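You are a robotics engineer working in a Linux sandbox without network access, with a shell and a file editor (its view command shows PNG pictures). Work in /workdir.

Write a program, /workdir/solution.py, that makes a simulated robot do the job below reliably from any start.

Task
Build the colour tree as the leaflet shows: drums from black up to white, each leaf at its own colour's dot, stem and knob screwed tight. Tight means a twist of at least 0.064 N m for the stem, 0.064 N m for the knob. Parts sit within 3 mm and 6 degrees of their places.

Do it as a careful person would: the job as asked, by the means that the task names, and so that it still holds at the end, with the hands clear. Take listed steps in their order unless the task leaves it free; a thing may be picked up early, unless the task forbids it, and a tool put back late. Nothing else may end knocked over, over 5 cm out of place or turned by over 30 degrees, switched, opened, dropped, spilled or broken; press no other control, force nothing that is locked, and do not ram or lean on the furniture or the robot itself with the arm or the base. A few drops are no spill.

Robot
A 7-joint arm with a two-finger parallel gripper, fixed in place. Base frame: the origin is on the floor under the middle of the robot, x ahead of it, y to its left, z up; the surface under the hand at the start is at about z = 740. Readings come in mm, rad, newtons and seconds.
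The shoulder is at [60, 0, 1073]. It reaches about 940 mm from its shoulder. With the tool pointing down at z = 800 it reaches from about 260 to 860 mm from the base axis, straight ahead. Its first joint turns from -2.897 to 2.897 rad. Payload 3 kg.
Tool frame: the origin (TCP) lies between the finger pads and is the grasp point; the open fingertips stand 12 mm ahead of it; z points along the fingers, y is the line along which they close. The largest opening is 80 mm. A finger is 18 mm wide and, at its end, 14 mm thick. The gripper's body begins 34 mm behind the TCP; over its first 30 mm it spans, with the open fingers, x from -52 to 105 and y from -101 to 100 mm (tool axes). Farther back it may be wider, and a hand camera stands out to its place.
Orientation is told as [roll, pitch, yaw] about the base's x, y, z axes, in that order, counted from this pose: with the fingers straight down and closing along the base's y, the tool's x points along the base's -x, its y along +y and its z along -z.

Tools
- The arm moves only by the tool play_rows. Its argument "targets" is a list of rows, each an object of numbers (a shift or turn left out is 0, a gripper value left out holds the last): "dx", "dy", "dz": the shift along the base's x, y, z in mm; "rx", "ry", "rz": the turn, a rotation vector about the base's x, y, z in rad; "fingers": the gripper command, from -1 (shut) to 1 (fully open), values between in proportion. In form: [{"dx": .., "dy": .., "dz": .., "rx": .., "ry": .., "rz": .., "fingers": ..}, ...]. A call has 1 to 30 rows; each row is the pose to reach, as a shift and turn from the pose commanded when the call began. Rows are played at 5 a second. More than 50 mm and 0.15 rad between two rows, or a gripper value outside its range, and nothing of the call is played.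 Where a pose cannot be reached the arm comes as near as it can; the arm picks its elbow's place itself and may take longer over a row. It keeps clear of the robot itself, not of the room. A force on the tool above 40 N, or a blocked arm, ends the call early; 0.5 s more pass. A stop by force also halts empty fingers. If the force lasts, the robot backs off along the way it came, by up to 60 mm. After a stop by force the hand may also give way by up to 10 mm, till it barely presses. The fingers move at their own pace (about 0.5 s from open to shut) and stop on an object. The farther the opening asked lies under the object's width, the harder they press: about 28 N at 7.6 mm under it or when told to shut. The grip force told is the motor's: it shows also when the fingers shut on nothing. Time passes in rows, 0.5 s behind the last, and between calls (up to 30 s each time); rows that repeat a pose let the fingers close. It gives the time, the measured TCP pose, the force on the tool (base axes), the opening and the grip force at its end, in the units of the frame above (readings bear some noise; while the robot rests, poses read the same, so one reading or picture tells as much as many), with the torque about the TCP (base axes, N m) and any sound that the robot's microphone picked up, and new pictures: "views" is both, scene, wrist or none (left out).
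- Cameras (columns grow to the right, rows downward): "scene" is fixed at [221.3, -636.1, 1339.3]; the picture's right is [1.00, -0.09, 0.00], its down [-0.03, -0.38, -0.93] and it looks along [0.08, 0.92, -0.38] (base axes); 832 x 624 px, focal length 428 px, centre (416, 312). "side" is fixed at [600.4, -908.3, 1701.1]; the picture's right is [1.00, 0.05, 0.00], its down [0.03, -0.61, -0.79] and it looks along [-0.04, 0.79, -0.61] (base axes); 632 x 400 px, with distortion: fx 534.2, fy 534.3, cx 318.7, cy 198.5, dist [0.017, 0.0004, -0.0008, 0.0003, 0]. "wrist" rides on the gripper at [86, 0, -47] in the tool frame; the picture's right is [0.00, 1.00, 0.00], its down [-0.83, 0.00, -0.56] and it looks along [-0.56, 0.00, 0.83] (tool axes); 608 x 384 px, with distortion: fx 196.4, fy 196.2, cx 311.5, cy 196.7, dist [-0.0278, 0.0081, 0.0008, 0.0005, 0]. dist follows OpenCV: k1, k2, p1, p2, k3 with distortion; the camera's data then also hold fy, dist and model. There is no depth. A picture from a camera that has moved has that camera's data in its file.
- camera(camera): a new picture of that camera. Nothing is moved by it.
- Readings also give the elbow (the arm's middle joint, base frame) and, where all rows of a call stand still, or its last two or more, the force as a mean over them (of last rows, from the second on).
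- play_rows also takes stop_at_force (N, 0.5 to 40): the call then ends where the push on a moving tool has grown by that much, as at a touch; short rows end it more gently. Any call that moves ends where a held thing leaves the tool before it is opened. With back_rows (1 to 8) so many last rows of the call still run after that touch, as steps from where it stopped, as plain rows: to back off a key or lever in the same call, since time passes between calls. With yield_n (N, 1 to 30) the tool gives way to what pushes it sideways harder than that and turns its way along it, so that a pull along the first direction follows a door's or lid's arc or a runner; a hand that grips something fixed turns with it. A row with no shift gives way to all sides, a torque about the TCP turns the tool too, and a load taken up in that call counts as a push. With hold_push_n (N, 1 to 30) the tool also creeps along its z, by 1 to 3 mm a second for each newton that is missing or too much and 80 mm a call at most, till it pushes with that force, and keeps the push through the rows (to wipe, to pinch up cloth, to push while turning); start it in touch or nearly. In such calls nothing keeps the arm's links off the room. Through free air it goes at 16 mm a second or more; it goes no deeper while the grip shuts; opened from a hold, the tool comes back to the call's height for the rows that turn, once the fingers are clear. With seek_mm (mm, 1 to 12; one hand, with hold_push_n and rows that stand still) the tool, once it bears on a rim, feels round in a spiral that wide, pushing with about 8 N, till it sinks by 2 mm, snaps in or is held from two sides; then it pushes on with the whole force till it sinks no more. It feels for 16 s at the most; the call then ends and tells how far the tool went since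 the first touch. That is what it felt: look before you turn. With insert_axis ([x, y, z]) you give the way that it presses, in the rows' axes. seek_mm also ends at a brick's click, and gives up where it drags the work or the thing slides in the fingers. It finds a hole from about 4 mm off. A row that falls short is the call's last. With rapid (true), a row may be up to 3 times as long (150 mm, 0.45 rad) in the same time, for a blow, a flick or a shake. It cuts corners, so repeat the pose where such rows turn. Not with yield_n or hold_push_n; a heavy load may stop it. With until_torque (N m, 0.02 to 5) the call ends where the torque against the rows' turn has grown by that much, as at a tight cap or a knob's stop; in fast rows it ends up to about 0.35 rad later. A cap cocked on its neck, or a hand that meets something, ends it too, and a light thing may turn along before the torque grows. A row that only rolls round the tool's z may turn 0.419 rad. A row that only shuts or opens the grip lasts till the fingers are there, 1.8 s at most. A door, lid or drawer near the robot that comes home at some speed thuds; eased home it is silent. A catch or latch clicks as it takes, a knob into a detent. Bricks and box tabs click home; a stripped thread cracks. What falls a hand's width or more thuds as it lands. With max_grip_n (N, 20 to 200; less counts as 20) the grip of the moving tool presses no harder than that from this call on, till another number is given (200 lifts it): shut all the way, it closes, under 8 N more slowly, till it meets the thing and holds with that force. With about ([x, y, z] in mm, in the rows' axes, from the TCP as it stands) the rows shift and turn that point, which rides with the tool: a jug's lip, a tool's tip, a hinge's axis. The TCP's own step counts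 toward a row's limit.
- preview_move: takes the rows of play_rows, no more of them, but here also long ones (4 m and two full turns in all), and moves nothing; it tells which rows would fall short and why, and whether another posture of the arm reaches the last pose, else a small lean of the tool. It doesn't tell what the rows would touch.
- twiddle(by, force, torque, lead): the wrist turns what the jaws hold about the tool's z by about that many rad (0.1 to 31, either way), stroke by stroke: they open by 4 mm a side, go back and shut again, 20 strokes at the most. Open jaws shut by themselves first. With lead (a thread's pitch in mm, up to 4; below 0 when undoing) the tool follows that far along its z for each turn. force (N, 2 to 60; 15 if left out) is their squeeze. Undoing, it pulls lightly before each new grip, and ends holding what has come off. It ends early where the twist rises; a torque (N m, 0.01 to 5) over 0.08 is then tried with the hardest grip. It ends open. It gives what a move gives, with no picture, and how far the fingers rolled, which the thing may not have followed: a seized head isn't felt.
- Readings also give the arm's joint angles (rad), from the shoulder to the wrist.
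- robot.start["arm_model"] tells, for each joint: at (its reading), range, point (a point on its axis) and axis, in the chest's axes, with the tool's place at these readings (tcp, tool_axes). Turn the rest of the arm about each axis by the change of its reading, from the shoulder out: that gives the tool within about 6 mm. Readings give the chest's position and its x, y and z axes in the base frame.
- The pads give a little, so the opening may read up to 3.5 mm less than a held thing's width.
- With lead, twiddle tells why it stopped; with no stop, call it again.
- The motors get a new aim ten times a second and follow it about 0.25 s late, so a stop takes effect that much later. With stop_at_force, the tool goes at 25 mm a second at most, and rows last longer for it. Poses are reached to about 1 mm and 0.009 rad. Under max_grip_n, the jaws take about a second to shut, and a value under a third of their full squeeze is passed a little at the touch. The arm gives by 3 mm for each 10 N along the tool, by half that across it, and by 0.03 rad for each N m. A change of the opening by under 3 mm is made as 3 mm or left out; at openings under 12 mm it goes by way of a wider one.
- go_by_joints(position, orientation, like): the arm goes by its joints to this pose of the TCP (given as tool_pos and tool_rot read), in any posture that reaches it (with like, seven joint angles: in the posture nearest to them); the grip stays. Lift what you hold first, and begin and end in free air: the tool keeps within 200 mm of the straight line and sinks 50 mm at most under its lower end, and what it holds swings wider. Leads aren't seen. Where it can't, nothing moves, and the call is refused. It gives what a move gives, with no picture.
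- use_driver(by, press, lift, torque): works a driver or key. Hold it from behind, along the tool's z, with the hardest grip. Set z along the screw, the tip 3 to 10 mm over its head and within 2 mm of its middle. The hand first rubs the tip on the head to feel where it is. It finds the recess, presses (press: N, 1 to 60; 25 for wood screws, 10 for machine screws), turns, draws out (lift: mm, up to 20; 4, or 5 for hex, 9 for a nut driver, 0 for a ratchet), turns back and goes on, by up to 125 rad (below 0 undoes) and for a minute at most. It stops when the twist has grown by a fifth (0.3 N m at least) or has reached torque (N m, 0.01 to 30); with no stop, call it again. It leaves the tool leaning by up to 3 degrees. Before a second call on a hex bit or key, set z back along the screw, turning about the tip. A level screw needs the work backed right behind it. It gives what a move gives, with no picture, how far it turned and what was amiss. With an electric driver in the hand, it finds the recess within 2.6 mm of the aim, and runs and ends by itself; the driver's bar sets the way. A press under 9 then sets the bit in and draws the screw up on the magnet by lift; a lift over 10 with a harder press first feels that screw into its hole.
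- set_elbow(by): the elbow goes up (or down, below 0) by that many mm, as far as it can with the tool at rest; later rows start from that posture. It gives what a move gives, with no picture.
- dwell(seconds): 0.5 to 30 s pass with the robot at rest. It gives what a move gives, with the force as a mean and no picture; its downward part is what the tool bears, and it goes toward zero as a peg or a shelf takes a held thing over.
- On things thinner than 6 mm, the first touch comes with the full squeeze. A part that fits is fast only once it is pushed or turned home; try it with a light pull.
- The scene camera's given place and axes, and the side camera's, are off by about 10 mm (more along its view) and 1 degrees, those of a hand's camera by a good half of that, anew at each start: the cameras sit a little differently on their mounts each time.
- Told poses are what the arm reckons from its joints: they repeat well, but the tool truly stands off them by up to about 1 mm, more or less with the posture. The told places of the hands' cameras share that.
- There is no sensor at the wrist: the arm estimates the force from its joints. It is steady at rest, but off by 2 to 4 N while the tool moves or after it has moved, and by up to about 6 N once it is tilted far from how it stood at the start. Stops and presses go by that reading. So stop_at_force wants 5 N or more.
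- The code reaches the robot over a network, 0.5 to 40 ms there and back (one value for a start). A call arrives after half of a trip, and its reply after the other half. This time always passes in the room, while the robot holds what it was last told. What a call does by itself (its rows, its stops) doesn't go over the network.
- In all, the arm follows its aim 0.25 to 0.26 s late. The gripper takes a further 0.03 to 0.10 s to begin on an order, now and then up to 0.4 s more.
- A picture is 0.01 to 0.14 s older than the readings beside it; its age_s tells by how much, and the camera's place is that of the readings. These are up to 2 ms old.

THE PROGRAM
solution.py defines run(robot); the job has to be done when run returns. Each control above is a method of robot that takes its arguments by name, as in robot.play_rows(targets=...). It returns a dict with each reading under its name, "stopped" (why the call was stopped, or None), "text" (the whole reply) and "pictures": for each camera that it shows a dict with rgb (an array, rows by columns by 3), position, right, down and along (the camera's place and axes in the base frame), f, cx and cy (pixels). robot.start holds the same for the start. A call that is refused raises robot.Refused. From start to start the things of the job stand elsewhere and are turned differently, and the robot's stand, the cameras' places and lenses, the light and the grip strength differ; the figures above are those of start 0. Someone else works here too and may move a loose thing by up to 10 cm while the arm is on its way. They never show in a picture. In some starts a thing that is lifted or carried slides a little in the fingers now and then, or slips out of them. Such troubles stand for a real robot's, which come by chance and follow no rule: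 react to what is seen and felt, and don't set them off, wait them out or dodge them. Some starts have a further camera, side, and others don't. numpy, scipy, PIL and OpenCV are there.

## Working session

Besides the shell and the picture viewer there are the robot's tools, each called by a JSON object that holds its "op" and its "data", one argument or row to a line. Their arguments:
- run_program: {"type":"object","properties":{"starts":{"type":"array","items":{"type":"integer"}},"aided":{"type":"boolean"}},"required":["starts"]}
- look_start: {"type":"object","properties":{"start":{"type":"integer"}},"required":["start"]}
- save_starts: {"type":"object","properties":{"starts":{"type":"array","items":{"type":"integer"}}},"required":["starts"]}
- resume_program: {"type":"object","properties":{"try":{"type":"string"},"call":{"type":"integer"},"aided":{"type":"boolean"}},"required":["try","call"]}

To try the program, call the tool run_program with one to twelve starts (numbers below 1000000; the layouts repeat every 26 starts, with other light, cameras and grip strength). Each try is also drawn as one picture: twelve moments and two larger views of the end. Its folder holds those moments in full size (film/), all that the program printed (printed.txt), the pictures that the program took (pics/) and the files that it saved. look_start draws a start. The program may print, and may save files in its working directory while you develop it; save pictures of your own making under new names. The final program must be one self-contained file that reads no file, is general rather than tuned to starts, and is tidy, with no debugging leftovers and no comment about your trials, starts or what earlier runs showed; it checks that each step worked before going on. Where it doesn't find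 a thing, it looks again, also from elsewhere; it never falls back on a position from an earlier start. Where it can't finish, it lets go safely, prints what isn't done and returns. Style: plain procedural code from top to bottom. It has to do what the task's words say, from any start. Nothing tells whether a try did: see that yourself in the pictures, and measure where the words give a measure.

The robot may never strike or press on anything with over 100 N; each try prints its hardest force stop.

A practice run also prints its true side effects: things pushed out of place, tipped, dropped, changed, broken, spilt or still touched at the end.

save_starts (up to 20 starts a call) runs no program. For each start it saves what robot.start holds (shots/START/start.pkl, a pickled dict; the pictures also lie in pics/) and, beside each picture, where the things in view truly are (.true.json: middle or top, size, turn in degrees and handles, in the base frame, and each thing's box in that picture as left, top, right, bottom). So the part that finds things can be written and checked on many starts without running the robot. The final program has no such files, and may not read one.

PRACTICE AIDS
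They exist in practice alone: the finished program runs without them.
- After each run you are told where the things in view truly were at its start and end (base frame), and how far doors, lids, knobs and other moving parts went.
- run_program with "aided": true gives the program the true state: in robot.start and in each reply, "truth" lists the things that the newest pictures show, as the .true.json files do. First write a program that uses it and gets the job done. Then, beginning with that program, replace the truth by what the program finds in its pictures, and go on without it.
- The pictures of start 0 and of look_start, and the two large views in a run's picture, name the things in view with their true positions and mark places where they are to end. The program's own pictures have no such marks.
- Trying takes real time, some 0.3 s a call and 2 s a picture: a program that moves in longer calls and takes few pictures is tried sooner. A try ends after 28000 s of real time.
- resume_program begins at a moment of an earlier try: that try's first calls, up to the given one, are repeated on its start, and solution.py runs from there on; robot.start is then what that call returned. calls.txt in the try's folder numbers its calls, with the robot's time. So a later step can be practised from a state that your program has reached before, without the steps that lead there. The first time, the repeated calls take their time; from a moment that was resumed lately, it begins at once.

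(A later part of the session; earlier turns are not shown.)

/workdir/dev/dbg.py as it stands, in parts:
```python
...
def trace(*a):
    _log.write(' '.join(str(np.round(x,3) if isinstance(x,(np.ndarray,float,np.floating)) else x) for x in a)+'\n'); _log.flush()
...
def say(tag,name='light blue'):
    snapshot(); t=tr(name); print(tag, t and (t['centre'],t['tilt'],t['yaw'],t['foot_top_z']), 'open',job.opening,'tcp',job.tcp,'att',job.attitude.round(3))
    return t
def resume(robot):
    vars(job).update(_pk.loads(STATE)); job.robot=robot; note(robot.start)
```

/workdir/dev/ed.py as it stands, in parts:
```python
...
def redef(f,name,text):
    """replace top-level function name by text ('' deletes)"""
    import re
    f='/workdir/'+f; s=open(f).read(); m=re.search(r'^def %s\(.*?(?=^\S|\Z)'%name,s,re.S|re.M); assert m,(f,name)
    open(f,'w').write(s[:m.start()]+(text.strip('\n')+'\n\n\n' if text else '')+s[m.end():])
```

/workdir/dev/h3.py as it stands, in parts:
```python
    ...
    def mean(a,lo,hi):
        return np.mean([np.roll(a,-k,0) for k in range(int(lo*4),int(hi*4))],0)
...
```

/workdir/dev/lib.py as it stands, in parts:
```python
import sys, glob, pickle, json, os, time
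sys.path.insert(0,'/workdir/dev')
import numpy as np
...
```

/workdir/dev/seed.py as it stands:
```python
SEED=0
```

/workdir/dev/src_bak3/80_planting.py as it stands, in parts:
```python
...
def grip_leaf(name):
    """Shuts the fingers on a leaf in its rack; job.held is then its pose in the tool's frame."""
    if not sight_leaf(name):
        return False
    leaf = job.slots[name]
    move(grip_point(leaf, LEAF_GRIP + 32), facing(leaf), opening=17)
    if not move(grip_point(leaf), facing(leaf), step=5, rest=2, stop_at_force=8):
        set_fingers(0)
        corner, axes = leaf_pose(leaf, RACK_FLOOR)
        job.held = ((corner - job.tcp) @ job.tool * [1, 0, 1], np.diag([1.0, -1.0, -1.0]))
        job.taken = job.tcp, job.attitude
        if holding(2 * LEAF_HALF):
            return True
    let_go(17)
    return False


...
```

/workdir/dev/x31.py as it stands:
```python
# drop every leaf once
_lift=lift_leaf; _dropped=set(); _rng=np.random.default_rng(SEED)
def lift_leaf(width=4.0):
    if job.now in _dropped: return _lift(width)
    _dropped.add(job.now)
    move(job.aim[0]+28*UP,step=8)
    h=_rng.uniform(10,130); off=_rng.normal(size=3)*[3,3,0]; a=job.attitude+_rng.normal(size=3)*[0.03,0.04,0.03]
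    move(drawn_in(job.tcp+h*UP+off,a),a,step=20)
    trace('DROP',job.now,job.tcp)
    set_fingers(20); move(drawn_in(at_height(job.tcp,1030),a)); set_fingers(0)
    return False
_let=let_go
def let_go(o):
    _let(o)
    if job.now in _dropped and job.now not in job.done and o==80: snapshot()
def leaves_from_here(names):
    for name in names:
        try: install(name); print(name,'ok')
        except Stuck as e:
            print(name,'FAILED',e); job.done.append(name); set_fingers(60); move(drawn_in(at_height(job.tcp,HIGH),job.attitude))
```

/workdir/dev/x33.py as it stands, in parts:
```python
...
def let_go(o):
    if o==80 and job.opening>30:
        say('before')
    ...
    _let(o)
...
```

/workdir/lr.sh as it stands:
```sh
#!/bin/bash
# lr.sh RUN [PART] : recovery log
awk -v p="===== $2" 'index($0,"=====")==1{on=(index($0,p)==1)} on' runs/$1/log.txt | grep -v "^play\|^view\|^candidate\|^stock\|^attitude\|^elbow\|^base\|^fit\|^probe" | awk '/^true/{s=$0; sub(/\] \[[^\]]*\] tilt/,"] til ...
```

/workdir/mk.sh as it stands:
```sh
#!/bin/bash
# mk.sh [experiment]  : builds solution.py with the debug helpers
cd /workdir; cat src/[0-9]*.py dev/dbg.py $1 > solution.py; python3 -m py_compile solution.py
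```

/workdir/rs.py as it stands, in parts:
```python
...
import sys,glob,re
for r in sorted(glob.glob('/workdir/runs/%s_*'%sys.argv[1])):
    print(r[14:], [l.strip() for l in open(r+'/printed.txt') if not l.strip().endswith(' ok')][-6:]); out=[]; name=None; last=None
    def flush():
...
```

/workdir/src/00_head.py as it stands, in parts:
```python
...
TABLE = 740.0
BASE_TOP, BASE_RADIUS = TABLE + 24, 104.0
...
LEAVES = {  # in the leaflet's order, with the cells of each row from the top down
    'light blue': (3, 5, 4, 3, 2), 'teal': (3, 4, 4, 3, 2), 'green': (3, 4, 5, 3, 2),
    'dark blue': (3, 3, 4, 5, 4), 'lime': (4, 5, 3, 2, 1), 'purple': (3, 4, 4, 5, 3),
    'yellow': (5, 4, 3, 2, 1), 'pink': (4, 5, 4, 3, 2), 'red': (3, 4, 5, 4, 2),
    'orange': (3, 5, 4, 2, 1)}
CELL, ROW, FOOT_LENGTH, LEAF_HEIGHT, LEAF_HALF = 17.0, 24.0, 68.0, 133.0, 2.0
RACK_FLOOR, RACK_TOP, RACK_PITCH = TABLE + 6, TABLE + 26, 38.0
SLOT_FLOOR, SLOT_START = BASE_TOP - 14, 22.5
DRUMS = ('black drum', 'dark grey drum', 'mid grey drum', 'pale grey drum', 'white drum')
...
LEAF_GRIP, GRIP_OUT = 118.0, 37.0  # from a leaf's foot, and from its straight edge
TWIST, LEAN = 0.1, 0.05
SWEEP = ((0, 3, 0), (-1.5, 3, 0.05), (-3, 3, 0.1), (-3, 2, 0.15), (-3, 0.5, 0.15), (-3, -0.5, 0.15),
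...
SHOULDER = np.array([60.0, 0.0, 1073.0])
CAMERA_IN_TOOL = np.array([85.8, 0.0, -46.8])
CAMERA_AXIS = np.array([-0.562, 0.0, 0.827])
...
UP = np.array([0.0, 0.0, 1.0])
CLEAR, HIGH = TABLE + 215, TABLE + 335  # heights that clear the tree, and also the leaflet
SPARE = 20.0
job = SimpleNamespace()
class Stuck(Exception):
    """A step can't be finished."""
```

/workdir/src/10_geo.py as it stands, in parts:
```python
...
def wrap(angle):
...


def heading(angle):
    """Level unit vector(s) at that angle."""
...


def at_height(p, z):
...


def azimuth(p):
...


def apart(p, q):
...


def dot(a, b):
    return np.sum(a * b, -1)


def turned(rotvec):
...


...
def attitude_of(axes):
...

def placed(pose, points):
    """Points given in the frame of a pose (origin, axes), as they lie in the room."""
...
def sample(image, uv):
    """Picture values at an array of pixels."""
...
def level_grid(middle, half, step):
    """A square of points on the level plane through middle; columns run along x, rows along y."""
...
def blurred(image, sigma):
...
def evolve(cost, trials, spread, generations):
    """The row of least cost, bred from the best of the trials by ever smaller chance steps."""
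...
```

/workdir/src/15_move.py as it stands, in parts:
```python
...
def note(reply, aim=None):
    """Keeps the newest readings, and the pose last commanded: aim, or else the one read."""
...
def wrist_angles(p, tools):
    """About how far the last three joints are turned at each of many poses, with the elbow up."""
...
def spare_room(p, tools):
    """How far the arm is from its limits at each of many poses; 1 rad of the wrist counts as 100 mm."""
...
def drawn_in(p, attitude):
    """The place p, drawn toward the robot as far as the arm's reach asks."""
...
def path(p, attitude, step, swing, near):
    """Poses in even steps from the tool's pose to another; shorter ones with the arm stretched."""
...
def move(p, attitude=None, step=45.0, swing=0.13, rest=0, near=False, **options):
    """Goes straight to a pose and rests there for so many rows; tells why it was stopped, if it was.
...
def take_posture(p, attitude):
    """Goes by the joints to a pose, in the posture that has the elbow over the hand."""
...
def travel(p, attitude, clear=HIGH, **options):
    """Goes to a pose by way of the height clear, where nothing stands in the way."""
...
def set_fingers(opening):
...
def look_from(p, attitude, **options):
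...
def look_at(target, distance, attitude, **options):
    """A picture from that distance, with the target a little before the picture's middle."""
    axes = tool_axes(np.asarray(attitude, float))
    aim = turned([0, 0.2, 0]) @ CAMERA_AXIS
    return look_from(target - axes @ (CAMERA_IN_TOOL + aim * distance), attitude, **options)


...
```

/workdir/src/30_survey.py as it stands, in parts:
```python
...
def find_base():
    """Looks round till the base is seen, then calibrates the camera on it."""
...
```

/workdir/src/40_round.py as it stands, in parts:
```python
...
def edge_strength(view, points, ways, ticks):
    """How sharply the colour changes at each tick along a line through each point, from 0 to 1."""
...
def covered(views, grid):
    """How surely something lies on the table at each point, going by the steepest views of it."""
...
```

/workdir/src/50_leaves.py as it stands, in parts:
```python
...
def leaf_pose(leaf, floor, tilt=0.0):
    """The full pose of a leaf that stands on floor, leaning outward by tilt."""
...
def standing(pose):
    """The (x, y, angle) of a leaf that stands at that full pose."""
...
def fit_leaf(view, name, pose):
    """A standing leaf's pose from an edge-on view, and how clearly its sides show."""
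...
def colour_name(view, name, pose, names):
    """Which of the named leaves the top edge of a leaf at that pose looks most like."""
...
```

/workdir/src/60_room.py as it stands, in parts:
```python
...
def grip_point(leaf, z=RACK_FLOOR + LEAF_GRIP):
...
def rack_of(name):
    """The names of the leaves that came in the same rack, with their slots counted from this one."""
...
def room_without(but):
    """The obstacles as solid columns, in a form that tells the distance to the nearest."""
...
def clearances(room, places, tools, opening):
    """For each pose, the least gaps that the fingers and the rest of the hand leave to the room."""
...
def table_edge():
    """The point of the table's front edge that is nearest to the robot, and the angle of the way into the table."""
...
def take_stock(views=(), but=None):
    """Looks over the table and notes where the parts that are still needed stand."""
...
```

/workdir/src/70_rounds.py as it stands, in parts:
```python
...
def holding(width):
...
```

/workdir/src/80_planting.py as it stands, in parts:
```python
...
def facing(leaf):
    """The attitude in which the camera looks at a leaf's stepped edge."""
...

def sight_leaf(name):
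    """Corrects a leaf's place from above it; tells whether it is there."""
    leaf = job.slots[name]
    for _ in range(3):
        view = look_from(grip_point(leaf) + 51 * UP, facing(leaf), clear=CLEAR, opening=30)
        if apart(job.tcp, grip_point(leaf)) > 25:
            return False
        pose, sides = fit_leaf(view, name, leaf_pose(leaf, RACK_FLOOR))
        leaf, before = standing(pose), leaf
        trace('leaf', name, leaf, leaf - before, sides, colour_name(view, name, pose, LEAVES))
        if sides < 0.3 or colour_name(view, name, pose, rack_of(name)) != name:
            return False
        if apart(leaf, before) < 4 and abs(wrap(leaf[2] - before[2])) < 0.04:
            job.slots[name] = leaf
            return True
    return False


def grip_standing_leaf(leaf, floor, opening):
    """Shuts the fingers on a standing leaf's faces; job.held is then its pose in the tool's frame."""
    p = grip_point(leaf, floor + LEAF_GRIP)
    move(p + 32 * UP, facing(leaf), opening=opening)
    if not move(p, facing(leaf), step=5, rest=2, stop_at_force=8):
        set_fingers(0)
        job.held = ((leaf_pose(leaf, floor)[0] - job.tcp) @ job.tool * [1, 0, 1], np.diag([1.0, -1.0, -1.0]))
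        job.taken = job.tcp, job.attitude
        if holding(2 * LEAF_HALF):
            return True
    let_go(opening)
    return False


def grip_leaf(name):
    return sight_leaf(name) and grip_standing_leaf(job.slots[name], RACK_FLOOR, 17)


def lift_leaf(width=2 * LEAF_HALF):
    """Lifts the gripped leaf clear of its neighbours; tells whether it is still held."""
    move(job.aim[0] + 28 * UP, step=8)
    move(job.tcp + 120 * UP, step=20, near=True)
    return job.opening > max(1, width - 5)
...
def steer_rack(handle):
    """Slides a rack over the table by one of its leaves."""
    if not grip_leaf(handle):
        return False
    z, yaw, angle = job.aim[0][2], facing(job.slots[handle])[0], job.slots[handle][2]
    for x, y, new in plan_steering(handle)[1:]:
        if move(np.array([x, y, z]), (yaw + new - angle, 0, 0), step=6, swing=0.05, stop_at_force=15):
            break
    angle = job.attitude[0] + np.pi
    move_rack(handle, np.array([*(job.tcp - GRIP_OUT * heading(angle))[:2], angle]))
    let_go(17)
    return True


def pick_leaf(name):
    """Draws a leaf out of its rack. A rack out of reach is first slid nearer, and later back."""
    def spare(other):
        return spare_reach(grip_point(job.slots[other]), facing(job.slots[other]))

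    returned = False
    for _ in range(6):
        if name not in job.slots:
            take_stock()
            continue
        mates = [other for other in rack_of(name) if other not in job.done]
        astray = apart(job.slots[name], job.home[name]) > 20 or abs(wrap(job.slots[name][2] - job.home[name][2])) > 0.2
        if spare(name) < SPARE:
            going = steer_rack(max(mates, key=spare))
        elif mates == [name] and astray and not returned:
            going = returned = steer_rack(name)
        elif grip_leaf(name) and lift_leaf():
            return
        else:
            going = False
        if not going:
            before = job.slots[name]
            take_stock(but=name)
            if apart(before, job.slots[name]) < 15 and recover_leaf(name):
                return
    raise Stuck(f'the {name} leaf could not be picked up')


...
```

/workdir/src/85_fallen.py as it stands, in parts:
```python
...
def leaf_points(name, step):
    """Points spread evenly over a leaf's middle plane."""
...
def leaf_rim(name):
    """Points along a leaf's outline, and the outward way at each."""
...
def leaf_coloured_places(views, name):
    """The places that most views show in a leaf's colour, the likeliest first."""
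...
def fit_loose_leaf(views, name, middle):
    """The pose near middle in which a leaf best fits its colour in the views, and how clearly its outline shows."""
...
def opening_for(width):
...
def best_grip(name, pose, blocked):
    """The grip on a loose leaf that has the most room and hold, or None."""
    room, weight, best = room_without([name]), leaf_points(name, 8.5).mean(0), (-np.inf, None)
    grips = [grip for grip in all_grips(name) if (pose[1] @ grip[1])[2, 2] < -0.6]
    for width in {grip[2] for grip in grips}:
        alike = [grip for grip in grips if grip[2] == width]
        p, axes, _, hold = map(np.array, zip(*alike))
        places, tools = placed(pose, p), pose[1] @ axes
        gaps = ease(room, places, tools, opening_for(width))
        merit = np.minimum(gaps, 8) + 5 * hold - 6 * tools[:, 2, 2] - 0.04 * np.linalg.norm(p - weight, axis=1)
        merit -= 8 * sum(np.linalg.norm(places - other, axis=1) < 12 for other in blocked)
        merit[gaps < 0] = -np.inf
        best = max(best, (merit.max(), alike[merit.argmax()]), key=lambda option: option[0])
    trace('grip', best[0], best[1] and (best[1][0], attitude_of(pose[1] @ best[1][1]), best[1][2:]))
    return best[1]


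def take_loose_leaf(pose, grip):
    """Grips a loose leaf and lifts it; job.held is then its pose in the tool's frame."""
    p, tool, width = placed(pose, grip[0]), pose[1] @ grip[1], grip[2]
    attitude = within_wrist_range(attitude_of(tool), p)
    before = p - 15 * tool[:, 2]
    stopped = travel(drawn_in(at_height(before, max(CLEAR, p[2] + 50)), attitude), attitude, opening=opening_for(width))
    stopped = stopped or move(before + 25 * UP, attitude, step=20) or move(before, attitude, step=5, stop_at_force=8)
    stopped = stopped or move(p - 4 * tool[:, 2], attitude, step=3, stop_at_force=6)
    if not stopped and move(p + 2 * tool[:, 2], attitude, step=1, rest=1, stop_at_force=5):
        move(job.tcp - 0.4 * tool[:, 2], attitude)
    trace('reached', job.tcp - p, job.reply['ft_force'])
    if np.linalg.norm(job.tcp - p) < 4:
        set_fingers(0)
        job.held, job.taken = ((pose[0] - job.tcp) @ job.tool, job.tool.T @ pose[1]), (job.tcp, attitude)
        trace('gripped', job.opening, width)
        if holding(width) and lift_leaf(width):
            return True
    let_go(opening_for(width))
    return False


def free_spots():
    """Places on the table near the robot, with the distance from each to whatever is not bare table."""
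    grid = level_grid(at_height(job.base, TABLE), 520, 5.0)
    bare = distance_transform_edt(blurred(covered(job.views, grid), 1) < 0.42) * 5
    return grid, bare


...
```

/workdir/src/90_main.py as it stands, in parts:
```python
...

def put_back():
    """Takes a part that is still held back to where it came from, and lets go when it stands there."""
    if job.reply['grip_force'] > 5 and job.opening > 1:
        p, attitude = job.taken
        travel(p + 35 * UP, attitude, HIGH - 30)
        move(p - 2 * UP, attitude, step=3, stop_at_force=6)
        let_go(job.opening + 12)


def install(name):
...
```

```bash
cd /workdir && python3 - <<'E'
import sys
sys.path.insert(0,'/workdir/dev'); from ed import *
F='src/85_fallen.py'
s=open('/workdir/'+F).read()
s=s[:s.index('def free_spots')]+'''def flat_axes(toward, face):
    """The axes of a leaf that lies with its top toward that angle, on one face (1) or the other (-1)."""
    return np.array([np.cross(face * UP, heading(toward)), face * UP, heading(toward)]).T


def resting_places(name, over_edge):
    """Places for a flat leaf's middle with the bare table that it leaves round it, for each way its top may point."""
    grid = level_grid(at_height(job.base, TABLE), 700, 5.0)
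    taken = blurred(covered(job.views, grid), 1) > 0.42
    edge, angle = table_edge()
    if over_edge:
        taken &= (grid - edge) @ heading(angle) > 15
        sides = np.r_[-560:-200:10, 210:570:10][:, None] * heading(angle + np.pi / 2)
        spots, ways = edge + sides + (LEAF_HEIGHT / 2 - OVERHANG) * heading(angle), [angle + np.pi]
        spots = spots[np.linalg.norm((spots - 300 * heading(angle))[:, :2], axis=1) > 400]
    else:
        spots, ways = grid[::4, ::4].reshape(-1, 3), np.arange(12) * np.pi / 6
        spots = spots[np.abs(np.linalg.norm((spots - SHOULDER)[:, :2], axis=1) - 560) < 180]
    bare = sample(distance_transform_edt(~taken).astype(np.float32) * 5, (spots - grid[0, 0])[:, :2] / 5)
    bare = np.minimum(bare, room_without([name]).query(spots + 4 * UP)[0])
    best = np.flatnonzero(bare > min(115, bare.max() - 10))
    return spots[best[::1 + len(best) // 40]], ways


def lay_leaf_down(name):
    """Lays the held leaf on bare table and gives its pose there.

    If the grip lets it be laid flat, its top is left out over the table's edge.
    Otherwise it is stood aslant and left to fall flat.
    """
    width, points = job.opening, leaf_points(name, 4.25)
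    over_edge = abs(job.held[1][2, 1]) > 0.72
    room, (spots, ways), options = room_without([name]), resting_places(name, over_edge), []
    for flat in (flat_axes(way, face) for way in ways for face in (-1, 1)):
        corners = spots + LEAF_HALF * UP - flat @ [-FOOT_LENGTH / 2, 0, LEAF_HEIGHT / 2]
        pointing = flat @ job.held[1][2]
        hinge = flat @ points[np.argmax(points @ job.held[1][2])]
        for steepest in (0.8,) if over_edge else (0.8, 0.35):
            slant = max(0, np.arccos(-pointing[2]) - steepest)
            turn = turned(slant * heading(np.arctan2(pointing[0], -pointing[1])))
            tools = np.tile(turn @ flat @ job.held[1].T, (len(spots), 1, 1))
            places = corners + hinge - turn @ hinge - tools @ job.held[0]
            places[:, 2] += np.maximum(TABLE - fingertip_height(places, tools, width), 0)
            merit = (np.minimum(ease(room, places, tools, opening_for(width)), 6) - 3 * slant - 100 * (slant > 1.3)
                     + 0.02 * np.minimum(spare_room(places, tools), 100))
            k = merit.argmax()
            options.append((merit[k], (places[k], tools[k]), (corners[k], flat)))
    merit, (p, tool), pose = max(options, key=lambda option: option[0])
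    trace('lay', merit, over_edge, p, attitude_of(tool))
    if not travel(p + 35 * UP, attitude_of(tool)) and not move(p + 6 * UP, step=5, stop_at_force=8):
        move(p - 4 * UP, step=1, stop_at_force=5)
    let_go(min(80, width + 30))
    return pose


def sight_flat_leaf(name, pose):
    """A flat leaf's pose from a close look at its outline, or None if it doesn't lie near that pose."""
    rim, ways = leaf_rim(name)
    points, ways = placed(pose, rim), ways @ pose[1].T
    middle = points.mean(0)
    view = look_at(middle, 200, (azimuth(middle), 0.25, 0), clear=CLEAR, opening=80)
    points[:, 2] = np.where(dot(view.place - points, ways) > 0, TABLE, TABLE + 2 * LEAF_HALF)
    ticks = np.arange(-20, 20, 0.2)
    strength = edge_strength(view, points, ways, ticks)
    effects = np.c_[ways[:, :2], np.cross(points - middle, ways)[:, 2]]

    def sharpness(trials, outside=0.0):
        columns = (trials @ effects.T + outside - ticks[0]) / 0.2
        return map_coordinates(strength, [np.broadcast_to(np.arange(len(ways)), columns.shape), columns], order=1).mean(1)

    spread = np.array([4, 4, 0.04])
    fit = evolve(lambda trials: -sharpness(trials), np.random.default_rng(1).normal(size=(3000, 3)) * spread, 0.2 * spread, 18)
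    score = sharpness(fit[None])[0] - sharpness(fit[None], 4.0)[0]
    turn = turned(fit[2] * UP)
    pose = middle + at_height(fit, 0) + turn @ (pose[0] - middle), turn @ pose[1]
    trace('flat', placed(pose, [8.5 * max(LEAVES[name] + (4,)) - 68, 0, 66.5]), fit, score)
    return pose if score > 0.1 else None


def overhangs(pose):
    """Whether a flat leaf's top stands out over the table's edge so that the fingers can take it."""
    edge, angle = table_edge()
    top = placed(pose, [GRIP_OUT - FOOT_LENGTH, 0, LEAF_HEIGHT])
    return (edge - top) @ heading(angle) > OVERHANG - 8 and pose[1][:, 2] @ heading(angle) < -0.98


def take_from_side(pose):
    """Takes an overhanging leaf by its faces, and turns it upright."""
    p, tool = placed(pose, [GRIP_OUT - FOOT_LENGTH, 0, LEAF_GRIP]), pose[1] @ FACE_GRIP
    outside = p - 45 * tool[:, 2]
    move(at_height(job.tcp, HIGH), opening=30, near=True)
    take_posture(at_height(outside, HIGH), attitude_of(tool))
    attitude = job.attitude + wrap(attitude_of(tool) - job.attitude)
    if not move(outside, attitude, rest=1) and not move(p + 0.5 * UP, attitude, step=5, rest=2, stop_at_force=8):
        set_fingers(0)
        job.held = ((pose[0] - job.tcp) @ job.tool * [1, 0, 1], FACE_GRIP)
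        trace('side', job.tcp - p, job.opening, job.reply['joint angles'])
    if holding(2 * LEAF_HALF):
        move(job.aim[0] + 20 * UP, step=8)
        move(at_height(job.tcp + 40 * tool[:, 2], HIGH), step=25)
    else:
        move(outside, opening=30, step=10)
        move(at_height(outside, HIGH))
    take_posture(at_height(p + 40 * tool[:, 2], HIGH), (azimuth(p), 0.0, 0.0))
    return holding(2 * LEAF_HALF)


def find_loose_leaf(name, places):
    """Looks at each place from all round; gives the pose in which the leaf shows most clearly, or None."""
    best = (0.1, None)
    for middle in places:
        attitudes = [(azimuth(middle) + turn, 0, 0) for turn in (3.1, 1.9, 0.7, -0.5, -1.7)]
        views = [look_from(drawn_in(at_height(middle - 90 * heading(attitude[0]), HIGH), attitude), attitude, opening=80)
                 for attitude in attitudes]
        pose, clearness = fit_loose_leaf(views, name, middle)
        trace('loose', name, placed(pose, [8.5 * max(LEAVES[name] + (4,)) - 68, 0, 66.5]), 'tilt', np.degrees(np.arccos(pose[1][2, 2])), 'yaw', np.degrees(standing(pose)[2]), clearness)
        best = max(best, (clearness, pose), key=lambda option: option[0])
        if clearness > 0.25:
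            break
    return best[1]


def recover_leaf(name):
    """Finds a leaf that is not in its slot of the rack, and gets it into the usual grip.

    A fallen leaf is taken however it can be, laid with its top over the table's edge, and taken anew.
    """
    places, blocked, pose = leaf_coloured_places(job.views, name), [], None
    for _ in range(10):
        if pose is None:
            pose = find_loose_leaf(name, places)
            if pose is None:
                take_stock(but=name)
                pose = find_loose_leaf(name, leaf_coloured_places(job.views, name))
            if pose is None:
                raise Stuck(f'the {name} leaf was not found')
        points = placed(pose, leaf_points(name, 8.5))
        places = [points.mean(0)]
        flat = np.abs(points[:, 2] - TABLE - LEAF_HALF).max() < 6
        if flat:
            axes = flat_axes(np.arctan2(pose[1][1, 2], pose[1][0, 2]), np.sign(pose[1][2, 1]))
            level = at_height(places[0], TABLE + LEAF_HALF) - axes @ leaf_points(name, 8.5).mean(0), axes
            pose = sight_flat_leaf(name, level) or pose
        if pose[1][2, 2] > 0.996 and min(abs(pose[0][2] - floor) for floor in (RACK_FLOOR, SLOT_FLOOR)) < 4:
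            floor = SLOT_FLOOR if apart(pose[0], job.base) < BASE_RADIUS else RACK_FLOOR
            leaf = sight_leaf(name, standing(pose), floor)
            if leaf is not None and grip_standing_leaf(leaf, floor) and lift_leaf():
                return
        if flat and overhangs(pose) and not blocked:
            if take_from_side(pose):
                return
            blocked, pose = [pose[0]], None
            continue
        grip = best_grip(name, pose, blocked)
        if grip is None:
            raise Stuck(f'the {name} leaf lies where the hand cannot get at it')
        if take_loose_leaf(pose, grip):
            pose = lay_leaf_down(name)
            places, blocked = [placed(pose, leaf_points(name, 8.5).mean(0))], []
            pose = sight_flat_leaf(name, pose)
        else:
            blocked, pose = blocked + [placed(pose, grip[0])], None
    raise Stuck(f'the {name} leaf could not be picked up')


'''
open('/workdir/'+F,'w').write(s)
redef(F,'ease','''
def fingertip_height(places, tools, opening):
    return places[:, 2] + 12 * tools[:, 2, 2] - 9 * np.abs(tools[:, 2, 0]) - (opening / 2 + 12) * np.abs(tools[:, 2, 1])


def ease(room, places, tools, opening):
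    """For each pose, the least of the hand's gaps to the room and of the arm's spare room."""
    fingers, body = np.min([clearances(room, places - back * tools[:, :, 2], tools, opening) for back in (0, 15)], 0)
    tips = fingertip_height(places, tools, opening) - TABLE
    return np.min([fingers + 2, tips + 6, body, spare_room(places, tools)], 0)
''')
sub(F,'''job.held, job.taken = ((pose[0] - job.tcp) @ job.tool, job.tool.T @ pose[1]), (job.tcp, attitude)''','''job.held = (pose[0] - job.tcp) @ job.tool, job.tool.T @ pose[1]''')
sub('src/00_head.py','TWIST, LEAN = 0.1, 0.05','''FACE_GRIP = np.diag([1.0, -1.0, -1.0])  # the tool's axes in a leaf's frame
OVERHANG = 38.0
TWIST = 0.1''')
P='src/80_planting.py'
redef(P,'sight_leaf','''
def sight_leaf(name, leaf, floor=RACK_FLOOR):
    """A standing leaf's place from a look at its edge, or None if it doesn't stand near there."""
    for _ in range(3):
        p = grip_point(leaf, floor + LEAF_GRIP + 51)
        view = look_from(p, facing(leaf), clear=CLEAR, opening=30)
        if apart(job.tcp, p) > 25:
            return None
        pose, sides = fit_leaf(view, name, leaf_pose(leaf, floor))
        leaf, before = standing(pose), leaf
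        trace('leaf', name, leaf, leaf - before, sides, colour_name(view, name, pose, LEAVES))
        if sides < 0.3 or colour_name(view, name, pose, rack_of(name)) != name:
            return None
        if apart(leaf, before) < 4 and abs(wrap(leaf[2] - before[2])) < 0.04:
            return leaf
    return None
''')
sub(P,'def grip_standing_leaf(leaf, floor, opening):','def grip_standing_leaf(leaf, floor):')
sub(P,'facing(leaf), opening=opening)','facing(leaf), opening=17)')
sub(P,'''np.diag([1.0, -1.0, -1.0]))
        job.taken = job.tcp, job.attitude
''','''FACE_GRIP)
''')
sub(P,'    let_go(opening)\n','    let_go(17)\n')
redef(P,'grip_leaf','''
def grip_leaf(name):
    """Grips a leaf in its slot of the rack; tells whether it stood there and is held."""
    leaf = sight_leaf(name, job.slots[name])
    if leaf is not None:
        job.slots[name] = leaf
    return leaf is not None and grip_standing_leaf(leaf, RACK_FLOOR)
''')
sub(P,'''            if apart(before, job.slots[name]) < 15 and recover_leaf(name):
                return
''','''            if apart(before, job.slots[name]) < 15:
                if not (spare(name) >= SPARE and grip_leaf(name) and lift_leaf()):
                    recover_leaf(name)
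                return
''')
M='src/90_main.py'
redef(M,'put_back','''
def put_back(name):
    """Sets a part that is still held down on the table."""
    if job.reply['grip_force'] > 5 and job.opening > 1:
        if name in LEAVES:
            lay_leaf_down(name)
        else:
            p, attitude = job.taken
            travel(p + 35 * UP, attitude, HIGH - 30)
            move(p - 2 * UP, attitude, step=3, stop_at_force=6)
            let_go(job.opening + 12)
''')
sub(M,'        put_back()\n        take','        put_back(name)\n        take')
sub(M,'        put_back()\n    move',"        put_back(steps[len(job.done)])\n    move")
E
sed -i 's/out=\[\]; name=None/out=[]; name="-"/; s/^        elif l.startswith(.lean.).*/        elif l.startswith("flat"):\n            m=re.search(r"\\[([^\\]]*)\\] \\[[^\\]]*\\] (\\S+)",l); c=[float(x) for x in m[1].split()]; out.append("F%.1f\/%.2f"%(sum((a-b)**2 for a,b in zip(c,last[0]))**.5 if last else -1,float(m[2])))\n        elif l.startswith("side"): out.append("SIDE")/' rs.py
cat > dev/x35.py <<'E'
def run(robot):
    resume(robot); job.leaflet=np.zeros((0,3)); take_stock()
    for name in ('light blue','yellow','orange','dark blue'):
        job.now=name; trace('=====',name,0)
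        pick_leaf(name)
        lay_leaf_down(name)
        take_stock(but=name)
        try: install(name); say('end',name)
        except Stuck as e: print(e); job.done.append(name)
E
./mk.sh "dev/st.py dev/x35.py"
```

```text
(no output)
```

{"op": "resume_program", "data": {
  "try": "025_start57",
  "call": 163,
  "aided": true
}}

```text
start 57: the program ran to its end; ended at 2036 s after 740 calls; force stops 0; side effects: none; picture: runs/033_start57/film.png
truly, at the start (base frame, mm): red colour leaf middle [731.0, 231.0, 813.0], turned -162.0 degrees; orange colour leaf middle [407.0, 591.0, 813.0], turned -160.0 degrees; yellow colour leaf middle [754.0, 159.0, 813.0], turned -162.0 degrees; lime colour leaf middle [447.0, 484.0, 813.0], turned -160.0 degrees; green colour leaf middle [394.0, 626.0, 813.0], turned -160.0 degrees; teal colour leaf middle [750.0, 197.0, 813.0], turned -162.0 degrees; light blue colour leaf middle [434.0, 520.0, 813.0], turned -160.0 degrees; dark blue colour leaf middle [765.0, 122.0, 813.0], turned -162.0 degrees; purple colour leaf middle [719.0, 267.0, 813.0], turned -162.0 degrees; pink colour leaf middle [421.0, 555.0, 813.0], turned -160.0 degrees; black drum middle [626.0, 60.0, 752.0], turned 68.0 degrees; dark grey drum middle [394.0, 257.0, 752.0], turned -56.0 degrees; mid grey drum middle [185.0, 457.0, 752.0], turned -148.0 degrees; pale grey drum middle [489.0, 159.0, 752.0], turned -176.0 degrees; white drum middle [316.0, 384.0, 752.0], turned -127.0 degrees; crown disc middle [705.0, -39.0, 747.0], turned 4.0 degrees
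truly, at the end (base frame, mm): red colour leaf middle [731.0, 231.0, 813.0], turned -162.0 degrees; orange colour leaf middle [548.0, 282.0, 817.0], turned -99.0 degrees; yellow colour leaf middle [588.0, 289.0, 817.0], turned -63.0 degrees; lime colour leaf middle [447.0, 484.0, 813.0], turned -160.0 degrees; green colour leaf middle [394.0, 627.0, 813.0], turned -160.0 degrees; teal colour leaf middle [750.0, 197.0, 813.0], turned -162.0 degrees; light blue colour leaf middle [584.0, 16.0, 742.0], turned -45.0 degrees; dark blue colour leaf middle [529.0, 404.0, 817.0], turned 117.0 degrees; purple colour leaf middle [719.0, 267.0, 813.0], turned -162.0 degrees; pink colour leaf middle [421.0, 555.0, 813.0], turned -160.0 degrees; black drum middle [559.0, 346.0, 776.0], turned 112.0 degrees; dark grey drum middle [558.0, 347.0, 800.0], turned -43.0 degrees; mid grey drum middle [558.0, 346.0, 824.0], turned 174.0 degrees; pale grey drum middle [558.0, 346.0, 848.0], turned -161.0 degrees; white drum middle [558.0, 346.0, 872.0], turned -150.0 degrees; crown disc middle [705.0, -39.0, 747.0], turned 4.0 degrees
the light blue leaf could not be picked up
end ([588.0, 289.0, 817.0], 0, -63.0, [750.0, 883.0]) open 13.6 tcp [586.6 293.1 955.2] att [2.044 0.    0.005]
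end ([548.0, 282.0, 817.0], 0, -99.0, [750.0, 883.0]) open 13.6 tcp [548.7 286.8 954.7] att [1.415 0.002 0.   ]
end ([529.0, 404.0, 817.0], 0, 117.0, [750.0, 883.0]) open 13.6 tcp [531.  401.4 955.3] att [-1.096 -0.002 -0.003]
```

```bash
cd /workdir && ./rs.py 033 | tail -4 | cut -c1-600; grep "^side\|^slid" runs/033_start57/log.txt | cut -c1-150 | head -8; ./lr.sh 033_start57 "light blue" | grep -v "^true\|^leaf" | sed -n 1,16p;  grep -m3 -B3 "^short" runs/033_start57/log.txt | cut -c1-230
```

```text
   orange: lay6
   orange: |z742 t90 e2/1 q0.6 short F1.1/0.35 g17 67/68 lay8 F0.3/0.41 F0.6/0.41 SIDE seat14
   dark blue: lay6
   dark blue: |z742 t90 e1/1 q0.9 F1.1/0.38 g16 67/68 lay8 F0.7/0.42 F0.6/0.42 SIDE seat14
side [-0.295 -0.095  0.7  ] 3.6 [1.897, 0.939, 0.168, 2.063, -1.957, 1.641, -1.761]
slid yellow 0.365
side [ 0.328 -0.246  0.   ] 3.6 [1.887, 0.942, 0.176, 2.063, -1.941, 1.653, 1.388]
slid orange 0.293
side [-0.372  0.1    0.5  ] 3.6 [1.892, 0.935, 0.169, 2.073, -1.939, 1.648, -1.745]
slid dark blue -0.488
===== light blue 0
lay 5.688 False [223.08 674.844 822.984] [ 2.094 0. -0.8 ]
===== light blue 519.2
loose light blue [263.816 690.574 741.825] tilt 90.556 yaw -58.753 1.066
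short ['joint angles: [1.264, 1.295, 0.106, 0.358, -0.096, 1.737, 0.014]', 'out of reach, approached as far as the arm can: row 10 (row 10: the arm is stretched; short by
short ['joint angles: [1.258, 1.218, 0.093, 0.518, -0.08, 1.658, 0.017]', 'out of reach, approached as far as the arm can: row 2 (row 2: the arm is stretched; short by 8.
short ['joint angles: [1.26, 1.243, 0.089, 0.478, -0.077, 1.67, 0.014]', 'out of reach, approached as far as the arm can: row 1 (row 1: the arm is stretched; short by 6.0
short ['joint angles: [1.26, 1.243, 0.089, 0.483, -0.079, 1.667, 0.014]', 'out of reach, approached as far as the arm can: row 1 (row 1: the arm is stretched; short by 3.
flat [263.613 690.841 742. ] [-0.165 0.269 -0.007] 0.424
grip 16.585 (([-34., 10., 73.]), ([ 0.53900756, -0. , -0. ]), ((68.0), 1))
reached [-0.071 0.001 0.2 ] [1.0, 0.8, -1.0]
gripped 66.8 68.0
lay 7.696 True [573.212 17.795 752.2 ] [ 0.784 -0.003 0. ]
flat [584.294 16.611 742. ] [ 0.334 0.206 -0.004] 0.508
flat [584.161 16.482 742. ] [-0.133 -0.13 -0. ] 0.515
short ['joint angles: [-2.122, 1.726, 1.03, 2.66, -0.059, 0.197, -3.641]', 'out of reach, approached as far as the arm can: row 6 (row 6: joint 2, 7 at its end (1 is at t
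play [253.  712.5 972.7] [1.033 0.215 0.002] err [ 0.249  0.063 -0.176] F [1.6, 0.5, -0.4] 80.0  t 658.2 q3 0.106
play [265.6 700.2 955.4] [1.288 0.248 0.004] err [ 0.496 -1.01   0.4  ] F [0.6, 1.6, -2.7] 80.0  t 661.2 q3 0.122
play [270.7 720.3 908.4] [1.288 0.248 0.004] err [ -5.072 -17.381  35.148] F [2.5, 2.2, -0.5] 80.0  t 663.9 q3 0.106
short ['joint angles: [1.264, 1.295, 0.106, 0.358, -0.096, 1.737, 0.014]', 'out of reach, approached as far as the arm can: row 10 (row 10: the arm is stretched; short by 5.0 mm and 0.0 rad)']
play [270.4 721.2 901.5] [1.288 0.25  0.003] err [ -5.372 -16.481  28.248] F [1.7, 2.9, -0.8] 80.0  t 664.8 q3 0.093
short ['joint angles: [1.258, 1.218, 0.093, 0.518, -0.08, 1.658, 0.017]', 'out of reach, approached as far as the arm can: row 2 (row 2: the arm is stretched; short by 8.0 mm and 0.0 rad)']
play [270.9 722.1 899.4] [1.288 0.247 0.003] err [ -4.872 -15.581  26.148] F [0.9, 1.7, -0.5] 80.0  t 665.6 q3 0.089
short ['joint angles: [1.26, 1.243, 0.089, 0.478, -0.077, 1.67, 0.014]', 'out of reach, approached as far as the arm can: row 1 (row 1: the arm is stretched; short by 6.0 mm and 0.0 rad)']
```

```bash
cd /workdir && awk '/^flat/{n++} n==3{print; c++} c>9{exit}' runs/033_start57/log.txt | cut -c1-210; python3 - <<'E'
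import sys; sys.path.insert(0,'/workdir/dev')
from lib import *
z=heading(0.785)
for side in (1,-1):
  y=side*UP; T=np.array([np.cross(y,z),y,z]).T
  for p in([520,-40,1075],[520,-40,742],[620,-140,1075],[620,-140,742]): print(side,p,np.ravel(wrist_angles(np.array([p],float),T[None])))
E
```

```text
flat [584.161  16.482 742.   ] [-0.133 -0.13  -0.   ] 0.515
play [ 625.3   24.4 1075. ] [ 0.045  0.246 -0.004] err [ 0.  -0.2  0. ] F [0.8, 1.8, -1.4] 30.4  t 722.0 q3 -0.007
elbow [-2.161  1.609  1.511  2.834 -0.272  0.112 -2.934] [ 511.6  -47.6 1075.1] [ 2.355 -0.001 -1.567] 729.6
play [511.4 -48.5 857.5] [ 2.351 -0.004 -1.565] err [ -0.328  -0.982 115.5  ] F [-1.0, 1.2, 0.5] 30.4  t 731.3 q3 1.03
short ['joint angles: [-2.122, 1.726, 1.03, 2.66, -0.059, 0.197, -3.641]', 'out of reach, approached as far as the arm can: row 6 (row 6: joint 2, 7 at its end (1 is at the shoulder); short by 32.0 mm and 0.017
play [510.1 -48.7 849.1] [ 2.356 -0.005 -1.557] err [ -1.628  -1.182 107.1  ] F [-2.1, 2.3, -1.6] 30.4  t 732.0 q3 1.016
short ['joint angles: [-2.119, 1.723, 1.016, 2.648, -0.066, 0.206, -3.646]', 'out of reach, approached as far as the arm can: row 1 (row 1: joint 2, 7 at its end (1 is at the shoulder); short by 11.0 mm and 0.0
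play [509.5 -50.1 839.8] [ 2.365 -0.007 -1.544] err [-2.228 -2.582 97.8  ] F [-1.5, 0.5, -2.1] 30.4  t 733.0 q3 1.004
short ['joint angles: [-2.11, 1.717, 1.004, 2.632, -0.073, 0.218, -3.646]', 'out of reach, approached as far as the arm can: row 2 (row 2: joint 2, 7 at its end (1 is at the shoulder); short by 12.0 mm and 0.01
play [508.6 -50.5 830.2] [ 2.365 -0.012 -1.538] err [-3.128 -2.982 88.2  ] F [-0.7, 0.6, 0.1] 30.4  t 734.1 q3 0.988
1 [520, -40, 1075] [ 1.756  1.395 -0.931]
1 [520, -40, 742] [ 1.771  1.577 -1.597]
1 [620, -140, 1075] [ 1.674  1.436 -0.85 ]
1 [620, -140, 742] [ 1.704  1.525 -1.326]
-1 [520, -40, 1075] [1.756 1.395 2.21 ]
-1 [520, -40, 742] [1.771 1.577 1.545]
-1 [620, -140, 1075] [1.674 1.436 2.292]
-1 [620, -140, 742] [1.704 1.525 1.816]
```

```bash
cd /workdir && python3 - <<'E'
import sys
sys.path.insert(0,'/workdir/dev'); from ed import *
F='src/85_fallen.py'
redef(F,'take_from_side','''
def take_from_side(pose):
    """Takes an overhanging leaf by its faces, and turns it upright."""
    p, tool = placed(pose, [GRIP_OUT - FOOT_LENGTH, 0, LEAF_GRIP]), pose[1] @ FACE_GRIP
    outside, upright = p - 45 * tool[:, 2], (azimuth(p), 0.0, 0.0)
    travel(at_height(outside, HIGH), upright, opening=30)
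    take_posture(outside + SIDE_LIFT * UP, attitude_of(tool))
    attitude = job.attitude + wrap(attitude_of(tool) - job.attitude)
    stopped = np.linalg.norm(attitude - job.attitude) > 0.1 or move(outside, attitude, rest=1)
    if not stopped and not move(p + 0.5 * UP, attitude, step=5, rest=2, stop_at_force=8):
        set_fingers(0)
        job.held = ((pose[0] - job.tcp) @ job.tool * [1, 0, 1], FACE_GRIP)
        trace('side', job.tcp - p, job.opening, job.reply['joint angles'])
    if holding(2 * LEAF_HALF):
        move(job.aim[0] + 20 * UP, step=8)
        move(p + 20 * tool[:, 2] + SIDE_LIFT * UP, step=25)
    elif not stopped:
        move(outside, opening=30, step=10)
        move(outside + SIDE_LIFT * UP)
    take_posture(at_height(p + 80 * tool[:, 2], HIGH), upright)
    return holding(2 * LEAF_HALF)
''')
sub('src/00_head.py','OVERHANG = 38.0','OVERHANG, SIDE_LIFT = 38.0, 170.0')
sub(F,"axis=1) > 400]","axis=1) > 380]")
sub(F,'''            merit = (np.minimum(ease(room, places, tools, opening_for(width)), 6) - 3 * slant - 100 * (slant > 1.3)
                     + 0.02 * np.minimum(spare_room(places, tools), 100))
''','''            gaps = ease(room, places, tools, opening_for(width))
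            if over_edge:
                gaps = np.minimum(gaps, spare_room(corners + flat @ [0, 0, LEAF_GRIP + 45] + SIDE_LIFT * UP,
                                                   np.tile(flat @ FACE_GRIP, (len(spots), 1, 1))) - 5)
            merit = np.minimum(gaps, 6) - 3 * slant - 100 * (slant > 1.3) + 0.02 * np.minimum(spare_room(places, tools), 150)
''')
sub('src/15_move.py','''    aim = turned([0, 0.2, 0]) @ CAMERA_AXIS
    return look_from(target - axes @ (CAMERA_IN_TOOL + aim * distance), attitude, **options)''','''    aim = turned([0, 0.2, 0]) @ CAMERA_AXIS
    return look_from(drawn_in(target - axes @ (CAMERA_IN_TOOL + aim * distance), attitude), attitude, **options)''')
sub(F,'''    places, blocked, pose = leaf_coloured_places(job.views, name), [], None
    for _ in range(10):
        if pose is None:
            pose = find_loose_leaf(name, places)
            if pose is None:
                take_stock(but=name)
                pose = find_loose_leaf(name, leaf_coloured_places(job.views, name))
            if pose is None:
                raise Stuck(f'the {name} leaf was not found')
        points = placed(pose, leaf_points(name, 8.5))
        places = [points.mean(0)]
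        flat = np.abs(points[:, 2] - TABLE - LEAF_HALF).max() < 6
        if flat:
            axes = flat_axes(np.arctan2(pose[1][1, 2], pose[1][0, 2]), np.sign(pose[1][2, 1]))
            level = at_height(places[0], TABLE + LEAF_HALF) - axes @ leaf_points(name, 8.5).mean(0), axes
            pose = sight_flat_leaf(name, level) or pose
        if pose[1][2, 2] > 0.996''','''    places, blocked, pose = leaf_coloured_places(job.views, name), [], None
    for _ in range(10):
        pose = pose or find_loose_leaf(name, places)
        if pose is None:
            take_stock(but=name)
            pose = find_loose_leaf(name, leaf_coloured_places(job.views, name))
        if pose is None:
            raise Stuck(f'the {name} leaf was not found')
        places = [placed(pose, leaf_points(name, 8.5).mean(0))]
        if pose[1][2, 2] > 0.996''')
sub(F,'        if flat and overhangs(pose) and not blocked:','        if overhangs(pose) and not blocked:')
sub(F,'''    return (edge - top) @ heading(angle) > OVERHANG - 8 and pose[1][:, 2] @ heading(angle) < -0.98''','''    square = pose[1][:, 2] @ heading(angle) < -0.98 and abs(pose[1][2, 1]) > 0.9999
    return square and (edge - top) @ heading(angle) > OVERHANG - 8''')
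sub(F,'''        if clearness > 0.25:
            break
    return best[1]
''','''        if clearness > 0.25:
            break
    pose, points = best[1], leaf_points(name, 8.5)
    if pose and np.abs(placed(pose, points)[:, 2] - TABLE - LEAF_HALF).max() < 7:
        axes = flat_axes(np.arctan2(pose[1][1, 2], pose[1][0, 2]), np.sign(pose[1][2, 1]))
        corner = at_height(placed(pose, points.mean(0)), TABLE + LEAF_HALF) - axes @ points.mean(0)
        return sight_flat_leaf(name, (corner, axes)) or pose
    return pose
''')
E
cat > dev/x34.py <<'E'
def run(robot):
    global _rng
    job.robot, job.mount = robot, np.zeros(7)
    job.parts, job.slots, job.home, job.done = {}, {}, {}, []
    note(robot.start)
    _rng=np.random.default_rng(int(abs(job.tcp[0])*10))
    take_stock(find_base())
    for name in ['stem',*DRUMS]: install(name)
    # drop every second leaf; stop at the first failure, since a leaf left lying is not modelled
    for k,name in enumerate(LEAVES):
        if k%2==int(abs(robot.start['tool_pos'][1]))%2: _dropped.add(name)
        try: install(name); print(name,'ok')
        except Stuck as e: print(name,'FAILED',e); break
E
python3 - <<'E'
s=open('/workdir/dev/x31.py').read()
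s=s[:s.index('_let=let_go')]
open('/workdir/dev/x31.py','w').write(s)
E
./mk.sh "dev/seed.py dev/x31.py dev/x34.py"
```

```text
(no output)
```

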